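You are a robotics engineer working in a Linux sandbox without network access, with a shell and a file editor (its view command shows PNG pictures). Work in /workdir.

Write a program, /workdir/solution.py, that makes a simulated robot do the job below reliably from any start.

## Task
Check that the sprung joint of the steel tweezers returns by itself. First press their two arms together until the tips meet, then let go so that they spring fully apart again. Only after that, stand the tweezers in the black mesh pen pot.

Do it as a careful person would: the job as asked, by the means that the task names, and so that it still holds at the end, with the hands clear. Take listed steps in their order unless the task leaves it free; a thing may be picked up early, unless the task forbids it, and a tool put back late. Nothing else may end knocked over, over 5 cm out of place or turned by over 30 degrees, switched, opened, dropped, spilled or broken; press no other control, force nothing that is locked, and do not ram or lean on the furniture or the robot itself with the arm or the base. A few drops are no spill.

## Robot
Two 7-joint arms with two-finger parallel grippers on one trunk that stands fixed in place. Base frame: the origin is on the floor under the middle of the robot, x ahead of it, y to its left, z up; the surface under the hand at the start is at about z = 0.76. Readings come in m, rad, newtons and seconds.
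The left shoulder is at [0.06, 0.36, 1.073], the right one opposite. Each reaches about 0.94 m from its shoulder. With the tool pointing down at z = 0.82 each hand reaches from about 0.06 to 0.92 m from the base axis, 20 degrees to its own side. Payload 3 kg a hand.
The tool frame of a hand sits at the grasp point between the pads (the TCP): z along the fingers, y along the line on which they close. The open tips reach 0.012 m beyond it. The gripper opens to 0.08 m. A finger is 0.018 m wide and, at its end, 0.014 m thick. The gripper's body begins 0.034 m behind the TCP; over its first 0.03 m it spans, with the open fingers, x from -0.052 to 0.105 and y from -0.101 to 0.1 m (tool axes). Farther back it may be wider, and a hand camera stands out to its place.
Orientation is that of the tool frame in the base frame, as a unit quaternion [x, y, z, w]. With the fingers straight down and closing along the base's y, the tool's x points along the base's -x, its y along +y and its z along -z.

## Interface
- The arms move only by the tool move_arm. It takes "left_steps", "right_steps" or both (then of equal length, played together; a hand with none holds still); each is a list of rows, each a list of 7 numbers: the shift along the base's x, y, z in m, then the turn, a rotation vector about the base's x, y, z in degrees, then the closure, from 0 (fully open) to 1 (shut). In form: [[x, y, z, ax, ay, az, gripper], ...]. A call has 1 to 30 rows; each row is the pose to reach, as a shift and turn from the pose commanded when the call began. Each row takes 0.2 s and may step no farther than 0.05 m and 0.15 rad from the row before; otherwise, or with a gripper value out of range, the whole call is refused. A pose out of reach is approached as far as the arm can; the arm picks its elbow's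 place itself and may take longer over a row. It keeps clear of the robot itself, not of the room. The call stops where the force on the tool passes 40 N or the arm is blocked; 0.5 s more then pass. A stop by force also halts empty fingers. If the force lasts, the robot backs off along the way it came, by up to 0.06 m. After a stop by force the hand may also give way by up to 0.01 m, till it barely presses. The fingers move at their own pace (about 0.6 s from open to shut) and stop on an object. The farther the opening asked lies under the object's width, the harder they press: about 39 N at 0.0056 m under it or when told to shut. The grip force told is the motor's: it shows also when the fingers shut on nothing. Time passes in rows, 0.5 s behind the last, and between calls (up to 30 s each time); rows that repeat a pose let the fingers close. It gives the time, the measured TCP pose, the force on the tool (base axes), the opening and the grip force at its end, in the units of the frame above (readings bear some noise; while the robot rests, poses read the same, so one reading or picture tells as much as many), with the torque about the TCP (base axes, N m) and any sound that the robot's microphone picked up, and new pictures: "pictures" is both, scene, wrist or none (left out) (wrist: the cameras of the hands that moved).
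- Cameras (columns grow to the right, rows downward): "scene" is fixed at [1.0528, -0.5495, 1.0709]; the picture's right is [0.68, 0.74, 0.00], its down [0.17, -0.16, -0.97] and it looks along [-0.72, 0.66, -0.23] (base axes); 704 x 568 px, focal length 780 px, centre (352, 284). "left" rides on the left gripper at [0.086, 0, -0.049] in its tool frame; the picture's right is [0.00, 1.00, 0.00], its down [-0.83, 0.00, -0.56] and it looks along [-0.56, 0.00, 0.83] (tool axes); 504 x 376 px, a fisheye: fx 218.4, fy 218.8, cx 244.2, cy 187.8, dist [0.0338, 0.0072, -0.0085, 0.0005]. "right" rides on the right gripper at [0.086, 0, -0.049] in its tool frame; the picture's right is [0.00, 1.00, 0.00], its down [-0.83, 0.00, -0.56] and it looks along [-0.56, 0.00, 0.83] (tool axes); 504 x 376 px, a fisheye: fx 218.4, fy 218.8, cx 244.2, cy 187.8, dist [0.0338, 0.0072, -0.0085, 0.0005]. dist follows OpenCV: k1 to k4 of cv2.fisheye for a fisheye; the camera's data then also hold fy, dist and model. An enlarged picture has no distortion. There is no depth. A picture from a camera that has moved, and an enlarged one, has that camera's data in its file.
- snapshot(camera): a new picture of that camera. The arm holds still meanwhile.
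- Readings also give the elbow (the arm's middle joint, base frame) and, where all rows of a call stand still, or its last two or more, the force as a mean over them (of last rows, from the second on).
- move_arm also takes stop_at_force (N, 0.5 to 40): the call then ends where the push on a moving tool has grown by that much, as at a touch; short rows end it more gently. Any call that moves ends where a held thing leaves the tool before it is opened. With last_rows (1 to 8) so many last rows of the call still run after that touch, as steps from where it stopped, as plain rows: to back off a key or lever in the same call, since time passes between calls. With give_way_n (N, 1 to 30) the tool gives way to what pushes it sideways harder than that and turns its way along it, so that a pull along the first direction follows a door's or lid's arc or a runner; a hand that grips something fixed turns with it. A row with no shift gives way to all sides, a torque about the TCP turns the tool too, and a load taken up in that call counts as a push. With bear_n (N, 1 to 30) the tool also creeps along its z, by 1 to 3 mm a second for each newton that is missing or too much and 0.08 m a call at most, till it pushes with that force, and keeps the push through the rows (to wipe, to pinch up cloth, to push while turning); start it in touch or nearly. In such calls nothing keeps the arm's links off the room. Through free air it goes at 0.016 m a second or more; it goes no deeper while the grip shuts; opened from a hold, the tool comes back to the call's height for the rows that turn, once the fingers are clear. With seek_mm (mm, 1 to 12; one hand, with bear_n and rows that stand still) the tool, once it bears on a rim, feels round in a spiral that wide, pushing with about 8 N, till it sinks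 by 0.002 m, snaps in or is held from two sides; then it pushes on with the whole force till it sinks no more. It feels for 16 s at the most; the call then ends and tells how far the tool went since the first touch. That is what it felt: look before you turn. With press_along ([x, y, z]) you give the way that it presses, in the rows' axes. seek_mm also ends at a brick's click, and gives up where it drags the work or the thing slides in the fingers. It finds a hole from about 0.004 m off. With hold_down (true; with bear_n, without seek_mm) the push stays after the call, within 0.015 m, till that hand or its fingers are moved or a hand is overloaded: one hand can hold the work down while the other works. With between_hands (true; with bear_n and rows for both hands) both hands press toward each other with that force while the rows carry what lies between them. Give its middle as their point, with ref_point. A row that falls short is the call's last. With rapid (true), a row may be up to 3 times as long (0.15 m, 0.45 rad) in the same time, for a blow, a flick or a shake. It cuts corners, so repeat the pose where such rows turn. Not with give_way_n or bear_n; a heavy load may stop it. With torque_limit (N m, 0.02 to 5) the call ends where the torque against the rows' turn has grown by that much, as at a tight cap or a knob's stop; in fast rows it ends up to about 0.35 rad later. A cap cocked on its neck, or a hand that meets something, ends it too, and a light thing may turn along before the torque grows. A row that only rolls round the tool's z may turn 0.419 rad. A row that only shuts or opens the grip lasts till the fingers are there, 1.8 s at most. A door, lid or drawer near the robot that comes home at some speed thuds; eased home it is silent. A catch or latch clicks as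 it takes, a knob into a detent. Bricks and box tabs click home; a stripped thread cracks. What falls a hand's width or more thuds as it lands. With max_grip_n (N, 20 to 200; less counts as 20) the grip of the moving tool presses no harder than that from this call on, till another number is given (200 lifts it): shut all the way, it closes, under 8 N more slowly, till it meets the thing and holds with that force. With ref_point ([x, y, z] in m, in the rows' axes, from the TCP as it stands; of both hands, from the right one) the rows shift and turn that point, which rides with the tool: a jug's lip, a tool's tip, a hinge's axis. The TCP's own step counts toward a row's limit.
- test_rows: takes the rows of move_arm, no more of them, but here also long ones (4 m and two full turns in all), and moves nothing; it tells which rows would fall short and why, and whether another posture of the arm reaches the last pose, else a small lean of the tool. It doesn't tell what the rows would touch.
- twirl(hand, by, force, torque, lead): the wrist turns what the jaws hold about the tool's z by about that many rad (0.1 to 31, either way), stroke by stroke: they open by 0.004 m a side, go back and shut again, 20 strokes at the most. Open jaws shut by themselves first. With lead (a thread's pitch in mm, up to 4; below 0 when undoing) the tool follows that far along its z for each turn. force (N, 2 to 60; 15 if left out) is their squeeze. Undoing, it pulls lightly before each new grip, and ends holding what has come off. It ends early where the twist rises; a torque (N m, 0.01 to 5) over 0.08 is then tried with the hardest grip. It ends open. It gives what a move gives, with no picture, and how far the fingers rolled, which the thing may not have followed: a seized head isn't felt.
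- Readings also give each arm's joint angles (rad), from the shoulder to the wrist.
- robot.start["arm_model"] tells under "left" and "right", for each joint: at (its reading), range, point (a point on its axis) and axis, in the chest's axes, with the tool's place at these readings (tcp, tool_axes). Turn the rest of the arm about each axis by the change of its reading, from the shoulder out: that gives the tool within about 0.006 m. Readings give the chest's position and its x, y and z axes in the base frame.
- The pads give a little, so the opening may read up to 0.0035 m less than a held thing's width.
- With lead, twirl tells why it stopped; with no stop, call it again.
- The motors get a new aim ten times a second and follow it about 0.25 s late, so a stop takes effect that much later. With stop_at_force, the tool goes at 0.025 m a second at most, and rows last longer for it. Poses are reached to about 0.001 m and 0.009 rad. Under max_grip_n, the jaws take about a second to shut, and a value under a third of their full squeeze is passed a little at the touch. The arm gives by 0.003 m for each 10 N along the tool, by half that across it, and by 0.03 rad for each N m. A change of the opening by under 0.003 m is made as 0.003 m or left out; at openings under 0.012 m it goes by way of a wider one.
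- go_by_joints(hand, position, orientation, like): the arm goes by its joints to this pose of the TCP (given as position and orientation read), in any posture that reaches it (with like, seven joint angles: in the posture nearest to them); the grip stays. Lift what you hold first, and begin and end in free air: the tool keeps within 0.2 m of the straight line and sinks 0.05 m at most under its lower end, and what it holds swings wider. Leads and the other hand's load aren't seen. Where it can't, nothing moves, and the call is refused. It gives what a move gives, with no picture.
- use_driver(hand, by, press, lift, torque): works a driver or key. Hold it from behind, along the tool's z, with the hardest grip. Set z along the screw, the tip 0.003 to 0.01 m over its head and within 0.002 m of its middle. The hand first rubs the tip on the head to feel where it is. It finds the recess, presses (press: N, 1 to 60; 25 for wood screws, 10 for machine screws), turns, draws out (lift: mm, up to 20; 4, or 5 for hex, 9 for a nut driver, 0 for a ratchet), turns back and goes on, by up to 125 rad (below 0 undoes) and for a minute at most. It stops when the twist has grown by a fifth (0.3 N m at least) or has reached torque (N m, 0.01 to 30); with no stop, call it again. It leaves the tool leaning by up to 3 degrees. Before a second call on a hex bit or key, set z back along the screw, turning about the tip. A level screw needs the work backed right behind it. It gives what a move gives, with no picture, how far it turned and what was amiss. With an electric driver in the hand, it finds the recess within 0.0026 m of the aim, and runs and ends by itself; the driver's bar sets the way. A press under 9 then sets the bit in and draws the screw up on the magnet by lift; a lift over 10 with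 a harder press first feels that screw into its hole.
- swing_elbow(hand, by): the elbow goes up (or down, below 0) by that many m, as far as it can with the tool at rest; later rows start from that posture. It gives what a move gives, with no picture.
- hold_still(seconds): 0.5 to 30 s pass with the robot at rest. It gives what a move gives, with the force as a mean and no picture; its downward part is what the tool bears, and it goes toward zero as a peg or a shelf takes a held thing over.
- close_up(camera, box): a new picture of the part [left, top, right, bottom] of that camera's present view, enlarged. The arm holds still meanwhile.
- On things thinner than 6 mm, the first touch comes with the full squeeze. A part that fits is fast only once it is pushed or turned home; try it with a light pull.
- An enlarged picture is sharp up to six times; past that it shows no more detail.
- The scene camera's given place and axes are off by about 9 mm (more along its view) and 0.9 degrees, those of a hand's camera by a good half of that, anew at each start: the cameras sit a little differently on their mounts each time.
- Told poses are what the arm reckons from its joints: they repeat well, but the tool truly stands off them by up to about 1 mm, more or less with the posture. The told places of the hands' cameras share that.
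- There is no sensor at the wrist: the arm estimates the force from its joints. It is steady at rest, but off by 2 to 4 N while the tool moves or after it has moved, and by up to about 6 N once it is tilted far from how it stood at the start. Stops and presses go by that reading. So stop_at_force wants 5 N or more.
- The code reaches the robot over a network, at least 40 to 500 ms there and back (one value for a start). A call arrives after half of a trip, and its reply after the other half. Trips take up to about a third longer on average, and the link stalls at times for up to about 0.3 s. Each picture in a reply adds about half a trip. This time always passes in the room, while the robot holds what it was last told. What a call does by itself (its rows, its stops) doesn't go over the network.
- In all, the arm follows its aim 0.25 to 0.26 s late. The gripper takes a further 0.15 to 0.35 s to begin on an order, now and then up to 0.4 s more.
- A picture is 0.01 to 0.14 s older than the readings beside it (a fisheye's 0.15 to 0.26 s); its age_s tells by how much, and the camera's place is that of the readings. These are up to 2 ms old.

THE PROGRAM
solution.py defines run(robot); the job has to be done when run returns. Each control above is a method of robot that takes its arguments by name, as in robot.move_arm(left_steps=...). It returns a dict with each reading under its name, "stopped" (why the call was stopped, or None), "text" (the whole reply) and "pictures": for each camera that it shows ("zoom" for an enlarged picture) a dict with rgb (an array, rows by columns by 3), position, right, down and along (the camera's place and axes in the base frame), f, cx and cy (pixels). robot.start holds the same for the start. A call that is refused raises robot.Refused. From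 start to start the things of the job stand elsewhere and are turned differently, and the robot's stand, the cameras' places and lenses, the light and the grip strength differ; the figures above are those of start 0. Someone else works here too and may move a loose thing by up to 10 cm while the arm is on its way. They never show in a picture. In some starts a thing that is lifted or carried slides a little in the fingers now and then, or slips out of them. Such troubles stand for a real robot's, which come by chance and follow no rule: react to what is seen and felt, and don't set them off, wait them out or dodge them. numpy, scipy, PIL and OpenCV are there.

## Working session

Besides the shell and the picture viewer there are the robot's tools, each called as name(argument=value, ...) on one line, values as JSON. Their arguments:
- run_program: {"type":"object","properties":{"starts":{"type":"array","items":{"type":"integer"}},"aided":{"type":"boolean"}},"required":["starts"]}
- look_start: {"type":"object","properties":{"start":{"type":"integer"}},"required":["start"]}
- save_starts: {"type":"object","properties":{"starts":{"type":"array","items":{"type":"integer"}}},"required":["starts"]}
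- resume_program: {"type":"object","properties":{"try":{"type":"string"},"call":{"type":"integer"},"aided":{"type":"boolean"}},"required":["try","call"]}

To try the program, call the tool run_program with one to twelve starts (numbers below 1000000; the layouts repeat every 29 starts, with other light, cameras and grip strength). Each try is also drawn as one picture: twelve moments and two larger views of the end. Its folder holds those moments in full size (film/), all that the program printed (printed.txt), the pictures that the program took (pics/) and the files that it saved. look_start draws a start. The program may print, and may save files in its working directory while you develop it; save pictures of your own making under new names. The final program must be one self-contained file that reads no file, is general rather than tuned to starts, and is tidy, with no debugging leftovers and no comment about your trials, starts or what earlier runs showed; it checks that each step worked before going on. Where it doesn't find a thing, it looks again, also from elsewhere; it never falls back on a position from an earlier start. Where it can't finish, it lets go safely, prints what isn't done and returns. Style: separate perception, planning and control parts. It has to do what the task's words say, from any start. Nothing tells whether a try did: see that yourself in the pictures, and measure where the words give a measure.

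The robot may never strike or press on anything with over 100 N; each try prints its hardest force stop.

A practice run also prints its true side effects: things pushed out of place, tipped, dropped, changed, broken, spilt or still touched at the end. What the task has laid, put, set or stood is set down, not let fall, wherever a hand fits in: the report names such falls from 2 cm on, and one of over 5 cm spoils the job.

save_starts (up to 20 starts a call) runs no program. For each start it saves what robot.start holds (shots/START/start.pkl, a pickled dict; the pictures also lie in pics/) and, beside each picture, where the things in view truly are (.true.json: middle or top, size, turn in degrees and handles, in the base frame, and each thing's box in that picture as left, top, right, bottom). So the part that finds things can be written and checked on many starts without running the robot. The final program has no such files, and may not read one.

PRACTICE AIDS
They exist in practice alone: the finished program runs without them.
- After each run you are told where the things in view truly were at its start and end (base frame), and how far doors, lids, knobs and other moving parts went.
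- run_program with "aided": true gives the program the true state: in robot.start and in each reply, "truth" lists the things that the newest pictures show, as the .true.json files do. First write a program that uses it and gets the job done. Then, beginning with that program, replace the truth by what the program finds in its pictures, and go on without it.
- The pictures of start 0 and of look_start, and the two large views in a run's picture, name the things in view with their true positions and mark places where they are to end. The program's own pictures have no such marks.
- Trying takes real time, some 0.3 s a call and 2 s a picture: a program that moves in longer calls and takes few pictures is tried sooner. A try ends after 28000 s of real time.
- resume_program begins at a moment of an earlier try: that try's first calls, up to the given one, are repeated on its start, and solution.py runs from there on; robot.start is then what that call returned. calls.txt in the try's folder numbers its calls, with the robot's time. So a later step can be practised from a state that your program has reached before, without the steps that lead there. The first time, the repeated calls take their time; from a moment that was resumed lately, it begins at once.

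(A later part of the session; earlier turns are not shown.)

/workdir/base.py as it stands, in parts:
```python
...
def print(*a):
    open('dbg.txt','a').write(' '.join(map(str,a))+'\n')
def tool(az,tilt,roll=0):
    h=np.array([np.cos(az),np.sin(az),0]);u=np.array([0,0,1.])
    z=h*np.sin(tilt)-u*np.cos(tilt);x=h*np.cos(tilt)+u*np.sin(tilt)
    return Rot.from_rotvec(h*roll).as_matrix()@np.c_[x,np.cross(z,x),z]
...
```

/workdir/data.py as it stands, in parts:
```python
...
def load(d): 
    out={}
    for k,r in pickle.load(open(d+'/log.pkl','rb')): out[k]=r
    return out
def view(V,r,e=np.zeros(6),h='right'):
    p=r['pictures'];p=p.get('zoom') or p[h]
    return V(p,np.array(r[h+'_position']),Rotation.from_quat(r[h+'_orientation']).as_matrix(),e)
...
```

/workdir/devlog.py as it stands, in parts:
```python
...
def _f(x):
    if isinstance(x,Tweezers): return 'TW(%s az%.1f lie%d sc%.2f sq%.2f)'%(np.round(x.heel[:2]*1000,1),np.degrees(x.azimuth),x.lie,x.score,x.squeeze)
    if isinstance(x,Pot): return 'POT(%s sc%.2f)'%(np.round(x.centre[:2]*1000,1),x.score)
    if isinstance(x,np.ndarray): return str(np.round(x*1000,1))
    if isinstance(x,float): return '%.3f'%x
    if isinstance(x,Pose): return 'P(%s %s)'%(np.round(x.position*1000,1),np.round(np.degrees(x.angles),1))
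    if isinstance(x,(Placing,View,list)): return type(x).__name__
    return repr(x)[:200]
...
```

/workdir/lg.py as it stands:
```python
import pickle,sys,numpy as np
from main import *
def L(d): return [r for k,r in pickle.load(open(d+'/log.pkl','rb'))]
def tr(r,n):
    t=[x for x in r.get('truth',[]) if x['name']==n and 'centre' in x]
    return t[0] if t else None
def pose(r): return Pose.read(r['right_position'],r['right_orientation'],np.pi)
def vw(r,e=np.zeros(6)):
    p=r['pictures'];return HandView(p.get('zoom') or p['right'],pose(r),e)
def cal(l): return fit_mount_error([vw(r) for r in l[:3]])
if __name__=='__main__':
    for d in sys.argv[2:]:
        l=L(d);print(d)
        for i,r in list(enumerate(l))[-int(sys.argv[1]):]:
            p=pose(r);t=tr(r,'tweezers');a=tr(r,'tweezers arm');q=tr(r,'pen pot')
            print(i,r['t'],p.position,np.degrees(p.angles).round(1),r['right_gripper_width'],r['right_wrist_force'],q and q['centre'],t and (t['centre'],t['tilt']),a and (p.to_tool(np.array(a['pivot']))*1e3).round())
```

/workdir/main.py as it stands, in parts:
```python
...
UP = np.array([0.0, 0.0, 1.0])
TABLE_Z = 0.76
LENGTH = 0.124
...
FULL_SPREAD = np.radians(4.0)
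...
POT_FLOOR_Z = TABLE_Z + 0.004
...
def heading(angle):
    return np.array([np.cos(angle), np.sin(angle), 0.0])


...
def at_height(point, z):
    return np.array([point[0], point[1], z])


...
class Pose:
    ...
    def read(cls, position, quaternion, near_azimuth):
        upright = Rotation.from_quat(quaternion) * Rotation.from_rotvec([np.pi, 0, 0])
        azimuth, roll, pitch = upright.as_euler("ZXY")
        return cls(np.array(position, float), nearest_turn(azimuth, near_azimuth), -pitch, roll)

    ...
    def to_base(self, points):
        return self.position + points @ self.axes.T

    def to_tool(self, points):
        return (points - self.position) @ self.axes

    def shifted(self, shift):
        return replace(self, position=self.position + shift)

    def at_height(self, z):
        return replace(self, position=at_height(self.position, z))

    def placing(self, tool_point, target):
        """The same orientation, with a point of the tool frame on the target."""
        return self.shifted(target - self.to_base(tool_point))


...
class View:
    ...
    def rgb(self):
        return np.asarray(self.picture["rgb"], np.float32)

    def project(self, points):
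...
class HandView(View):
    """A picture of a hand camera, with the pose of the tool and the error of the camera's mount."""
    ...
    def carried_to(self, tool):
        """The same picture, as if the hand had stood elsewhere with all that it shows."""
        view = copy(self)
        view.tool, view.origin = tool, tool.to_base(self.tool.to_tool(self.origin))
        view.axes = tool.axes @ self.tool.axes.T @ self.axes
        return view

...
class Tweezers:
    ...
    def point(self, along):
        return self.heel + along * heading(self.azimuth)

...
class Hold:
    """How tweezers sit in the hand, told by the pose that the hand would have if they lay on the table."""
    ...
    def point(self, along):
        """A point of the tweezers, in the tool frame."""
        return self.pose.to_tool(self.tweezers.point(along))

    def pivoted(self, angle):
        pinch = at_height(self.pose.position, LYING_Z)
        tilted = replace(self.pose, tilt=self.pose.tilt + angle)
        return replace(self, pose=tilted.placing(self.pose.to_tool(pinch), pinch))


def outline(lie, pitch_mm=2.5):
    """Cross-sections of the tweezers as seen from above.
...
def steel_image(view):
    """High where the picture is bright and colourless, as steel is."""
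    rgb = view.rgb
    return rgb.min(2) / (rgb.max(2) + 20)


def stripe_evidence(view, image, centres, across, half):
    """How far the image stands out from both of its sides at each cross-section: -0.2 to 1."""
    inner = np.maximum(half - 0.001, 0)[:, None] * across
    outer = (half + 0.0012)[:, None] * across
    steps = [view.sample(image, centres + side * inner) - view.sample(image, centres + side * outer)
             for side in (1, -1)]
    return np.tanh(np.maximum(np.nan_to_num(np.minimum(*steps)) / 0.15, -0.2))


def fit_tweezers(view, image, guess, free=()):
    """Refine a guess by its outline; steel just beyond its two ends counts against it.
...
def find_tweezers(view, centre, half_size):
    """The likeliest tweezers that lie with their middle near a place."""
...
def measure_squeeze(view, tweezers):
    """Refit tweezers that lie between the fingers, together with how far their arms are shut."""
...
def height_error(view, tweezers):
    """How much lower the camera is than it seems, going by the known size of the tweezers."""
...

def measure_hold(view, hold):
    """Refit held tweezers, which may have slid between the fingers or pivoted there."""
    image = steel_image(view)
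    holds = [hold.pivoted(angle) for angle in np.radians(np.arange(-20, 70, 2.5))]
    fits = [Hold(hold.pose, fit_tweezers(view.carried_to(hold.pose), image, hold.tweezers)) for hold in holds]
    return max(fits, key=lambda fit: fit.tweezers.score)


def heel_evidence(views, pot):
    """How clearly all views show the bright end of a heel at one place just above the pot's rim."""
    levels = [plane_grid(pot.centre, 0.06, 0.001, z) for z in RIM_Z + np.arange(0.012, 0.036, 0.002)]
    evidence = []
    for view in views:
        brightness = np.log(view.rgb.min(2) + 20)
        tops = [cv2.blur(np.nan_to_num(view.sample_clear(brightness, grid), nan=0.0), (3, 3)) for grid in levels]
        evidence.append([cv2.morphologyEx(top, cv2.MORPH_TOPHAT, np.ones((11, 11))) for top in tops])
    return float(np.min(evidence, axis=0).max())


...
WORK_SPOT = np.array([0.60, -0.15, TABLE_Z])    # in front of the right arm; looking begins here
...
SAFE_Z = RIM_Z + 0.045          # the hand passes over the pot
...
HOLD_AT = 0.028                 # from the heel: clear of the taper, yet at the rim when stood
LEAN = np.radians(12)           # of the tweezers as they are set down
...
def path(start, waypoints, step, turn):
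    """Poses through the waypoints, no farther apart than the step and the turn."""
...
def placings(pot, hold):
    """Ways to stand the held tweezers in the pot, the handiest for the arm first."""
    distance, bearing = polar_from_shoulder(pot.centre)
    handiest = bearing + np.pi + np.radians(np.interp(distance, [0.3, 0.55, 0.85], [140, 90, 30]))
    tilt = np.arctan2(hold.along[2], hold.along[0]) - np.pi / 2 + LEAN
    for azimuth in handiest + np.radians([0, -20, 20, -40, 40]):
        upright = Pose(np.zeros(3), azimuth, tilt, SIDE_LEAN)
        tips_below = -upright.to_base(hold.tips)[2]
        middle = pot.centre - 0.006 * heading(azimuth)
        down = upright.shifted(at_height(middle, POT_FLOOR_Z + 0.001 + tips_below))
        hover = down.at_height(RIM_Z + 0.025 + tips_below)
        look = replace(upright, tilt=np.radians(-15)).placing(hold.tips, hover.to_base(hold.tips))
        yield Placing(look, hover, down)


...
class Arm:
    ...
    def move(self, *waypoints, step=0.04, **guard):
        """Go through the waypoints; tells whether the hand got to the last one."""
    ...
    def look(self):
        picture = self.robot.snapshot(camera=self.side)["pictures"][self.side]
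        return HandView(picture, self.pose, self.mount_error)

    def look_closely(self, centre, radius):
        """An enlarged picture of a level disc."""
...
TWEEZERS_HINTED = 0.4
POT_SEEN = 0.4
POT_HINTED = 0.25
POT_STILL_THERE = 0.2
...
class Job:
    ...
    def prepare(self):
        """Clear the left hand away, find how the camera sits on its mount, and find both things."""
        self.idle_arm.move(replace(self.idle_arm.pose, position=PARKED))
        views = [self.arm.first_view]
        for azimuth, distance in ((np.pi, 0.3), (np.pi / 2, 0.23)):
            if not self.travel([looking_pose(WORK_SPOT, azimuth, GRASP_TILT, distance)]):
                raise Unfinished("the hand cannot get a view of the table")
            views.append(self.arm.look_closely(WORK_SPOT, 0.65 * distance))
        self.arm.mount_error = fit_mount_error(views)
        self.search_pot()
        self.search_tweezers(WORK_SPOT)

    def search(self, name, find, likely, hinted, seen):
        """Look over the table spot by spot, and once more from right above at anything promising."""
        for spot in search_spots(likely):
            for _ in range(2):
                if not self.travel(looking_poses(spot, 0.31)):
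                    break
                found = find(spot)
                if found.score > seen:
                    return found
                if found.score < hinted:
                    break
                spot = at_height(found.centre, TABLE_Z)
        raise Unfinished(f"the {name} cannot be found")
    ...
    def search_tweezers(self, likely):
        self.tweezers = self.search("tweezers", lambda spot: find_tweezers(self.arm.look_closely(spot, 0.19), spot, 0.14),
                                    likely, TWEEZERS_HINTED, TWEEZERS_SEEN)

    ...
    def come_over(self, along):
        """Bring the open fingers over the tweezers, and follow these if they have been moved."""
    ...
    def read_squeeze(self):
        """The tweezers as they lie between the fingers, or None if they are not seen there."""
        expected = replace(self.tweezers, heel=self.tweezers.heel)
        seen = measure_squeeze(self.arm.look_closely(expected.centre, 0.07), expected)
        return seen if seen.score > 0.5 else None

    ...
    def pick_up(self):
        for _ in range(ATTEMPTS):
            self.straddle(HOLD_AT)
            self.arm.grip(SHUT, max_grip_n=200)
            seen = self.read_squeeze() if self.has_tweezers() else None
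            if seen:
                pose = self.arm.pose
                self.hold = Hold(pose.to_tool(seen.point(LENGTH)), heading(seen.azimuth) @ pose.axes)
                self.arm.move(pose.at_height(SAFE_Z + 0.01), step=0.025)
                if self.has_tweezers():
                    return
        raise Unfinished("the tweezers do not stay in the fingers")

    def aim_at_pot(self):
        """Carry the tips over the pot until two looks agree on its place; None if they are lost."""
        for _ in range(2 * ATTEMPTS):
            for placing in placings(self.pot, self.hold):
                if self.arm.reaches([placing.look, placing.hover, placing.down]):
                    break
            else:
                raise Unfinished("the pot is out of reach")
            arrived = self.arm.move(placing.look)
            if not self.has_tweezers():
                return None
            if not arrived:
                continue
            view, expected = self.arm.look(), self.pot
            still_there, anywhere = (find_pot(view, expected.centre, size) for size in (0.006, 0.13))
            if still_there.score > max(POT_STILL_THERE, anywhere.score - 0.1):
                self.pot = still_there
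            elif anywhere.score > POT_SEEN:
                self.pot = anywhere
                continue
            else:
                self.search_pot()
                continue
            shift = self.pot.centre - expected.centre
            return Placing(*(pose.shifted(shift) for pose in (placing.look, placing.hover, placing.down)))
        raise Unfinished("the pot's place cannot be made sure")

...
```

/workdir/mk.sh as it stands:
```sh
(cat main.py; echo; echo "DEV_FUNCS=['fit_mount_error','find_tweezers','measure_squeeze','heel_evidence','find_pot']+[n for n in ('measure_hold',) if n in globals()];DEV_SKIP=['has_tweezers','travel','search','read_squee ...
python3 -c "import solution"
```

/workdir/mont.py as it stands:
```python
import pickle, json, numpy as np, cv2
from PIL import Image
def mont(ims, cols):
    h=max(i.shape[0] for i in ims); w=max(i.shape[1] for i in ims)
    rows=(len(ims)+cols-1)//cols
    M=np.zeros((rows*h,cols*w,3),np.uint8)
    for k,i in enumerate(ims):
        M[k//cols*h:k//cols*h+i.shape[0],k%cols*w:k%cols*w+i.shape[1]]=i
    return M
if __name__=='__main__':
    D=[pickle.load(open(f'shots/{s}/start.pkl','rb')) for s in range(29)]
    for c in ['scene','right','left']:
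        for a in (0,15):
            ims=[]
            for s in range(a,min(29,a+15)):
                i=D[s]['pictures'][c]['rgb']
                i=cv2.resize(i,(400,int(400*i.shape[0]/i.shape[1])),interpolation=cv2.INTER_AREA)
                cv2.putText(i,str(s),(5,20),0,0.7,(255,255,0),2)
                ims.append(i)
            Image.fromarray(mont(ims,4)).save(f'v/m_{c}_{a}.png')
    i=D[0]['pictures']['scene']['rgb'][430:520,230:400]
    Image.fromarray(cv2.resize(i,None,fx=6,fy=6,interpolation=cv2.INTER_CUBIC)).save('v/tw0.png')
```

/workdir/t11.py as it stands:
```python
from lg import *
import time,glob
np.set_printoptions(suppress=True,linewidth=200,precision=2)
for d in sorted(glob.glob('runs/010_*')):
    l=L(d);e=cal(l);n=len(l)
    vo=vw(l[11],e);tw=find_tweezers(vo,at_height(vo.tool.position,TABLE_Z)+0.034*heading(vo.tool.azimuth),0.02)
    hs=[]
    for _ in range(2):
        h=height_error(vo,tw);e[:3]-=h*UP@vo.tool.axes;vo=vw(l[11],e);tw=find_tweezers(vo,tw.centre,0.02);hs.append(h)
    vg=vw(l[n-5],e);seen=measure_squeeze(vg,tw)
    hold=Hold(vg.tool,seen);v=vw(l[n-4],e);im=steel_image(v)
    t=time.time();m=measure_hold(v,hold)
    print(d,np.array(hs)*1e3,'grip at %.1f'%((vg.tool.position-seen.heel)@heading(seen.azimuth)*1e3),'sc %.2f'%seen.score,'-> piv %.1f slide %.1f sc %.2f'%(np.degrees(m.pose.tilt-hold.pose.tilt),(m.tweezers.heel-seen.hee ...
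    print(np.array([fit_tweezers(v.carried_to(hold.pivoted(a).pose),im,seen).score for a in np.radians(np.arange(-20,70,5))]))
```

```bash
cd /workdir; cat >> t11.py <<'E'
E
cat > t12.py <<'E'
from lg import *
from mont import mont
from PIL import Image
import time,glob
ims=[]
for d in sorted(glob.glob('runs/010_*'))[:4]:
    l=L(d);e=cal(l);n=len(l)
    vo=vw(l[11],e);tw=find_tweezers(vo,at_height(vo.tool.position,TABLE_Z)+0.034*heading(vo.tool.azimuth),0.02)
    vg=vw(l[n-5],e);seen=measure_squeeze(vg,tw)
    hold=Hold(vg.tool,seen);v=vw(l[n-4],e)
    m=measure_hold(v,hold)
    im=cv2.resize(np.uint8(v.rgb),None,fx=2.6,fy=2.6,interpolation=cv2.INTER_CUBIC)
    for H,c,off in((hold,(0,255,0),-1),(m,(255,0,0),1)):
        vv=v.carried_to(H.pose)
        for s in (0,0.025,0.07,0.107,0.124):
            p=vv.project(H.tweezers.point(s)+0.002*UP)*2.6
            cv2.line(im,(int(p[0]+off*25),int(p[1])),(int(p[0]+off*60),int(p[1])),c,1)
    ims.append(im[:,460:810])
Image.fromarray(mont(ims,4)).save('v/a.png')
E
python3 t12.py
```

```text
(no output)
```

View /workdir/v/a.png

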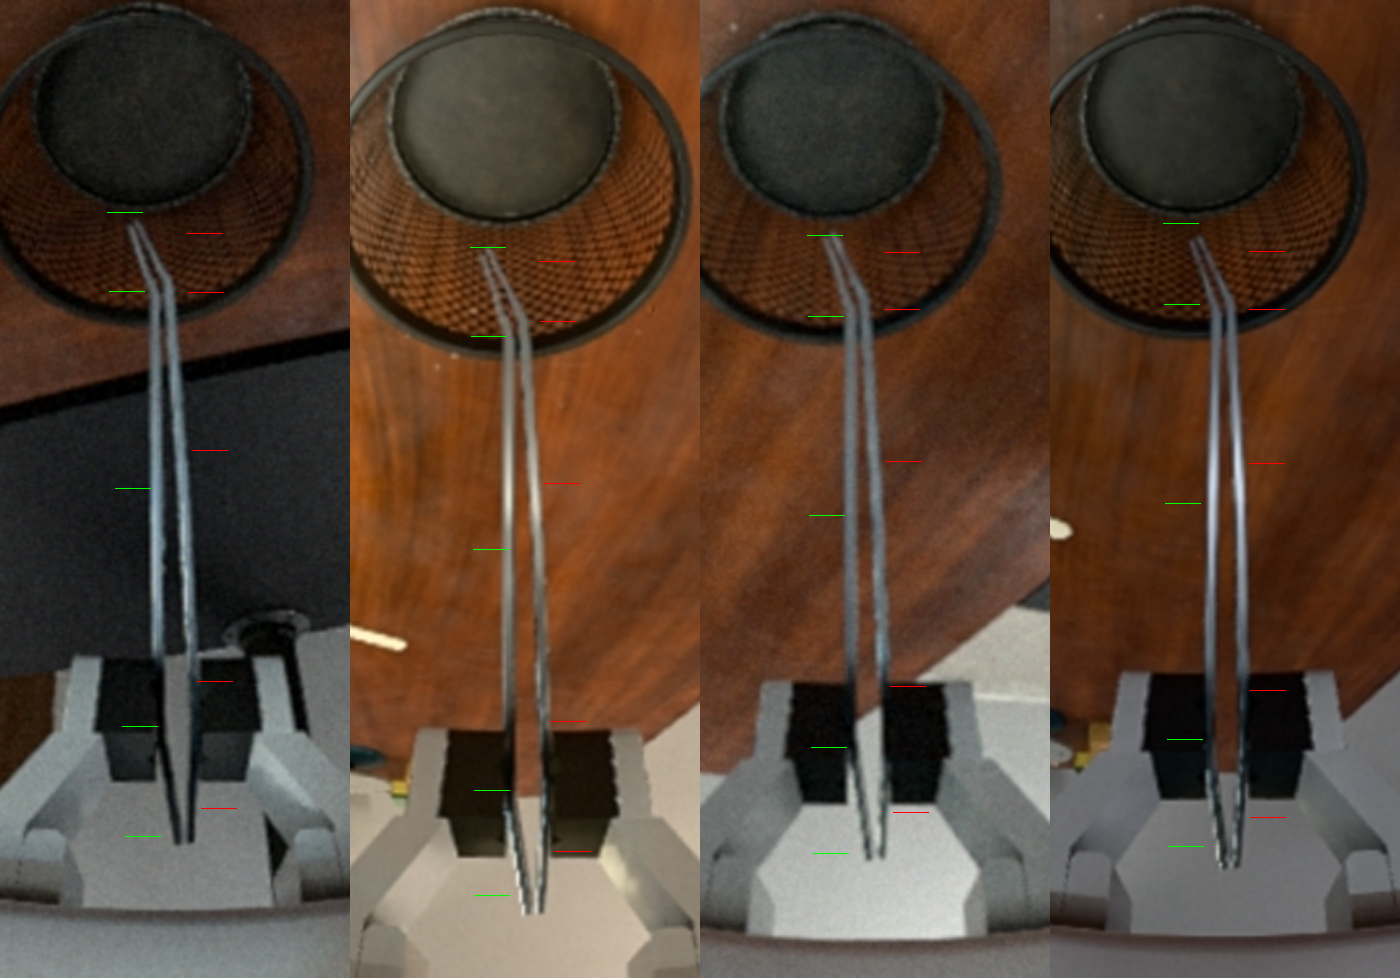

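```bash
cd /workdir; cat > t13.py <<'E'
from lg import *
import main,time,glob,pickle,os
np.set_printoptions(suppress=True,linewidth=220,precision=2)
if not os.path.exists('holds.pkl'):
    D=[]
    for d in sorted(glob.glob('runs/010_*'))+sorted(glob.glob('runs/009_*')):
        l=L(d);e=cal(l);n=len(l)
        vo=vw(l[11],e);tw=find_tweezers(vo,at_height(vo.tool.position,TABLE_Z)+0.034*heading(vo.tool.azimuth),0.02)
        for _ in range(2):
            h=height_error(vo,tw);e[:3]-=h*UP@vo.tool.axes;vo=vw(l[11],e);tw=find_tweezers(vo,tw.centre,0.02)
        vg=vw(l[n-5],e);seen=measure_squeeze(vg,tw)
        D.append((d,Hold(vg.tool,seen),vw(l[n-4],e)))
    pickle.dump(D,open('holds.pkl','wb'))
D=pickle.load(open('holds.pkl','rb'))
def grid(view,hold,mode,c):
    tw=hold.tweezers;places,half,arm=outline(tw.lie,1.5)
    st=steel_image(view);dk=-0.4*np.log(view.rgb.mean(2)+20)
    along,left=heading(tw.azimuth),heading(tw.azimuth+np.pi/2)
    P=np.radians(np.arange(-20,70,2.5));S=np.arange(-0.016,0.0161,0.001)
    out=np.zeros((len(P),len(S)))
    for i,a in enumerate(P):
        v=view.carried_to(hold.pivoted(a).pose);best=-9e9*np.ones(len(S))
        for sh in (-0.0005,0,0.0005):
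          for tu in (-0.008,0,0.008):
            t=places[:,1]-arm*places[:,0]*tw.squeeze*FULL_SPREAD/2+sh+tu*(places[:,0]-0.028)
            ce=tw.heel+(places[:,0]+S[:,None])[...,None]*along+t[:,None]*left+places[:,2:]*UP
            ev=stripe_evidence(v,st,ce,left,half)
            if mode==1: ev=np.maximum(ev,stripe_evidence(v,dk,ce,left,half))
            if mode==2: ev=np.where(places[:,0]<0.035,np.maximum(ev,stripe_evidence(v,dk,ce,left,half)),ev)
            w=np.linalg.norm(v.project(ce+0.001*along)-v.project(ce),axis=-1)
            best=np.maximum(best,((ev-c)*w).sum(1))
        out[i]=best
    i,j=np.unravel_index(out.argmax(),out.shape)
    return np.degrees(P[i]),S[j]*1e3,out.max()
for mode in (0,1,2):
  for c in (0.15,0.3):
    print(mode,c,' | '.join('%5.1f %3.0f %3.0f'%grid(v,h,mode,c) for d,h,v in D))
E
python3 t13.py
```

```text
0 0.15  17.5  15 131 | -20.0 -14 108 |   5.0   1 133 |  12.5   6 211 | -12.5  -7  52 |  15.0  16 135 |   5.0   2 108 |  10.0   9 106 |  15.0  14 200
0 0.3  17.5  15  90 | -20.0 -14  62 |   5.0   1  87 |  12.5   6 166 | -12.5  -7   3 |  15.0  16  93 |  17.5  16  64 |  10.0   9  60 |  15.0  14 153
1 0.15   0.0  -2 183 | -20.0 -13 148 |   2.5  -1 153 |  10.0   5 225 |   5.0  -1 118 |   0.0  -1 167 |  -2.5  -3 171 |   0.0   2 200 |   5.0   2 228
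1 0.3   0.0  -2 136 | -20.0 -13 102 |   2.5  -1 107 |  10.0   5 180 |   5.0  -1  70 |   0.0  -1 118 |  -2.5  -3 121 |   0.0   2 151 |   5.0   2 178
2 0.15   0.0  -2 181 | -20.0 -14 132 |   2.5  -1 153 |  10.0   5 225 | -12.5  -7  84 |   0.0  -1 166 |   0.0  -2 157 |   2.5   3 164 |   5.0   2 228
2 0.3   0.0  -2 134 | -20.0 -14  86 |   2.5  -1 107 |  10.0   5 180 | -12.5  -7  34 |   0.0  -1 117 |  10.0   6 109 |   2.5   3 116 |   5.0   2 177
```

```bash
cd /workdir; python3 - <<'E'
s=open('main.py').read()
def rep(a,b,n=1):
    global s
    assert s.count(a)==n,(a,s.count(a))
    s=s.replace(a,b)
rep('''    """How far the image stands out from both of its sides at each cross-section: -0.2 to 1."""''',
'''    """How far a layer of the image stands out from both sides at each cross-section: -0.2 to 1."""''')
rep('''    return np.tanh(np.maximum(np.nan_to_num(np.minimum(*steps)) / 0.15, -0.2))
''','''    contrast = np.nan_to_num(np.atleast_3d(np.minimum(*steps))).max(2)
    return np.tanh(np.maximum(contrast / 0.15, -0.2))
''')
open('main.py','w').write(s)
E
cat > t14.py <<'E'
from lg import *
import pickle
np.set_printoptions(suppress=True,linewidth=220,precision=2)
D=pickle.load(open('holds.pkl','rb'))
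for d,hold,view in D:
    im=np.dstack([steel_image(view),-0.4*np.log(view.rgb.mean(2)+20)]);R=[]
    for a in np.radians(np.arange(-20,50,5)):
        h=hold.pivoted(a);v=view.carried_to(h.pose);f=fit_tweezers(v,im,hold.tweezers)
        n=np.linalg.norm(v.project(f.point(0))-v.project(f.point(LENGTH)))
        R.append((f.score,(f.heel-hold.tweezers.heel)@heading(f.azimuth)*1e3,(f.score-0.15)*n))
    R=np.array(R);print(d[5:],'sc0 %.2f'%R[4,0],R[:,2]/R[4,2]);print('      slide',R[:,1].round().astype(int))
E
python3 t14.py
```

```text
010_start101 sc0 0.74 [0.83 0.91 0.96 0.98 1.   0.95 0.96 0.86 0.82 0.67 0.55 0.58 0.54 0.49]
      slide [-6 -6 -6 -4 -2  1  4  9  6  4  8 -2 -2 -2]
010_start202 sc0 0.80 [0.85 0.92 0.91 0.95 1.   1.04 1.04 1.   0.92 0.81 0.76 0.57 0.53 0.47]
      slide [-6  3  4 -2  0  4  6 11  6  8 10  4  4  6]
010_start303 sc0 0.66 [0.8  0.82 0.92 0.98 1.   1.02 1.   0.98 0.94 0.88 0.77 0.56 0.46 0.43]
      slide [ 2  1 -5 -2  1  2 -3  0  7  7 11  9  3 13]
010_start404 sc0 0.82 [0.9  0.93 0.96 1.   1.   1.06 1.08 1.03 0.93 0.86 0.76 0.63 0.55 0.5 ]
      slide [-3 -3  0 -4 -2  1  6  9  5  9  8 10  5  6]
010_start505 sc0 0.64 [0.76 0.76 0.88 0.92 1.   1.05 1.01 0.94 0.89 0.6  0.53 0.51 0.51 0.42]
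      slide [-11   0  -6  -2   0   3   8   3   9   9   7  -2  -1  -3]
010_start606 sc0 0.67 [0.86 0.91 0.98 1.02 1.   0.99 0.9  0.78 0.61 0.51 0.46 0.4  0.39 0.37]
      slide [-6 -6 -5 -4  0  4  8  4 12  3  8 -6 -6 -4]
009_start22 sc0 0.72 [0.85 0.91 0.97 0.99 1.   0.94 0.94 0.83 0.69 0.61 0.59 0.53 0.48 0.42]
      slide [-10  -6  -4  -3   0  -4  -3   3   5   5  -3  -3  -3  -3]
009_start23 sc0 0.78 [0.84 0.87 0.91 0.97 1.   0.99 0.9  0.89 0.8  0.69 0.54 0.55 0.52 0.52]
      slide [-9 -6 -2 -1  1  3 -2  2  8  3  3  0  0  0]
009_start27 sc0 0.79 [0.85 0.9  0.93 0.95 1.   1.03 1.05 1.07 0.95 0.9  0.81 0.64 0.55 0.52]
      slide [-5 -9 -2 -3  1  3  9 13 13 12 13 13  8 10]
```

```bash
cd /workdir; python3 - <<'E'
s=open('main.py').read()
def rep(a,b,n=1):
    global s
    assert s.count(a)==n,(a,s.count(a))
    s=s.replace(a,b)
a=s.index('def measure_hold');b=s.index('def heel_evidence')
s=s[:a]+'''def measure_hold(view, hold):
    """Refit held tweezers, which may have slid between the fingers or pivoted there.

    Their heel is in the fingers' shade, so dark stripes count too. One view hardly tells a small
    pivot from a slide, so the hold that is known is favoured."""
    image = np.dstack([steel_image(view), -0.4 * np.log(view.rgb.mean(2) + 20)])

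    def fit_at(pivot):
        pose = hold.pivoted(np.radians(pivot)).pose
        carried = view.carried_to(pose)
        tweezers = fit_tweezers(carried, image, hold.tweezers)
        pixels = np.linalg.norm(carried.project(tweezers.point(LENGTH)) - carried.project(tweezers.heel))
        return (tweezers.score - 0.15) * pixels * max(1 - 0.01 * abs(pivot), 0.85), Hold(pose, tweezers)

    return max(map(fit_at, np.arange(-20, 70, 2.5)), key=lambda fit: fit[0])[1]


'''+s[b:]
rep('''    tilt = np.arctan2(hold.along[2], hold.along[0]) - np.pi / 2 + LEAN
''','''    tips = hold.point(LENGTH)
    along = tips - hold.point(0)
    tilt = LEAN - np.arctan2(along[0], along[2])
''')
rep('''        tips_below = -upright.to_base(hold.tips)[2]
        middle = pot.centre - 0.006 * heading(azimuth)
        down = upright.shifted(at_height(middle, POT_FLOOR_Z + 0.001 + tips_below))
''','''        tips_below = -upright.to_base(tips)[2]
        middle = pot.centre - 0.01 * heading(azimuth)
        down = upright.shifted(at_height(middle, POT_FLOOR_Z - 0.0005 + tips_below))
''')
rep("placing(hold.tips, hover.to_base(hold.tips))","placing(tips, hover.to_base(tips))")
rep('''        self.search_tweezers(WORK_SPOT)

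''','''        self.search_tweezers(WORK_SPOT)
        self.correct_height()

    def correct_height(self):
        """Refine the camera's height by the size at which it shows the tweezers from near by."""
        self.come_over(HOLD_AT)
        view = self.arm.look_closely(self.tweezers.centre, 0.09)
        for _ in range(2):
            error = np.clip(height_error(view, self.tweezers), -0.012, 0.012)
            self.arm.mount_error[:3] -= error * UP @ view.tool.axes
            view = HandView(view.picture, view.tool, self.arm.mount_error)
            self.tweezers = find_tweezers(view, self.tweezers.centre, 0.02)

''')
rep('''        expected = replace(self.tweezers, heel=self.tweezers.heel)
        seen = measure_squeeze(self.arm.look_closely(expected.centre, 0.07), expected)
''','''        seen = measure_squeeze(self.arm.look_closely(self.tweezers.centre, 0.07), self.tweezers)
''')
rep('''                pose = self.arm.pose
                self.hold = Hold(pose.to_tool(seen.point(LENGTH)), heading(seen.azimuth) @ pose.axes)
                self.arm.move(pose.at_height(SAFE_Z + 0.01), step=0.025)
''','''                self.hold = Hold(self.arm.pose, seen)
                self.arm.move(self.arm.pose.at_height(SAFE_Z + 0.01), step=0.025)
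''')
rep('''            view, expected = self.arm.look(), self.pot
''','''            view, expected = self.arm.look(), self.pot
            seen = measure_hold(view, self.hold)
            if seen.tweezers.score > HOLD_SEEN and np.linalg.norm(seen.point(LENGTH) - self.hold.point(LENGTH)) > 0.007:
                self.hold = seen
                continue
''')
rep('''POT_SEEN = 0.4
''','''HOLD_SEEN = 0.45
POT_SEEN = 0.4
''')
open('main.py','w').write(s)
s=open('devlog.py').read()
s=s.replace("    if isinstance(x,Pot):","    if isinstance(x,Hold): return 'HOLD(tilt %.1f tips %s sc%.2f)'%(np.degrees(x.pose.tilt),np.round(x.point(LENGTH)*1000,1),x.tweezers.score)\n    if isinstance(x,Pot):")
open('devlog.py','w').write(s)
s=open('mk.sh').read()
s=s.replace("('measure_hold',)","('measure_hold','height_error')")
open('mk.sh','w').write(s)
E
cat > t15.py <<'E'
from lg import *
import pickle
D=pickle.load(open('holds.pkl','rb'))
for d,hold,view in D:
    o=[]
    for piv,sl in ((0,0),(-10,0),(-20,0),(-40,0),(0,-.008),(0,.008),(-20,-.008)):
        h=hold.pivoted(np.radians(piv));h=replace(h,tweezers=replace(h.tweezers,heel=h.tweezers.point(sl)))
        m=measure_hold(view,h);e=(m.point(LENGTH)-hold.point(LENGTH))*1e3
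        o.append('%3.0f %3.0f %.2f'%(e[0],e[2],m.tweezers.score))
    print(d[5:].ljust(13),' | '.join(o))
E
python3 t15.py; sh mk.sh
```

```text
010_start101   -2  -1 0.74 |   3 -17 0.71 |  -4   5 0.77 |  -4   5 0.76 |  -2  -1 0.74 |  -2  -1 0.74 |  -4   5 0.77
010_start202   -1   4 0.83 |  12 -13 0.72 |  -3  11 0.84 |  -4  15 0.84 |  -0  -0 0.80 |  -1   4 0.83 |  -2   7 0.82
010_start303   -2   4 0.68 |   3  -8 0.64 |  -7  19 0.72 |  -3   6 0.69 |   1  -4 0.65 |  -2   4 0.68 |  -2   7 0.68
010_start404   -3   3 0.85 |   8 -14 0.77 |  -8  18 0.91 | -10  22 0.90 |  -3   3 0.85 |  -3   3 0.86 |  -5   9 0.86
010_start505   -0  -0 0.64 |  -4  12 0.68 |  -3  11 0.68 |  -4  10 0.67 |  -0  -0 0.64 |  -0  -0 0.64 |  -2   6 0.66
010_start606   -0  -0 0.67 |   4 -18 0.64 |  -0  -2 0.69 |  -1   3 0.70 |  -0  -0 0.67 |  -0  -0 0.67 |  -0  -2 0.69
009_start22     0   0 0.72 |   5 -16 0.69 |   6 -21 0.69 |   0  -2 0.75 |   0   0 0.72 |   0   0 0.72 |   6 -21 0.69
009_start23     0   0 0.78 |   1  -4 0.78 |  -1   2 0.80 |  -2  11 0.83 |   0   0 0.78 |   1   0 0.78 |  -1   2 0.80
009_start27    -2   4 0.81 |   6 -15 0.73 |  -7  24 0.88 |  -6  18 0.85 |  -1  -1 0.79 |  -1  -1 0.79 |  -3  10 0.83
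```

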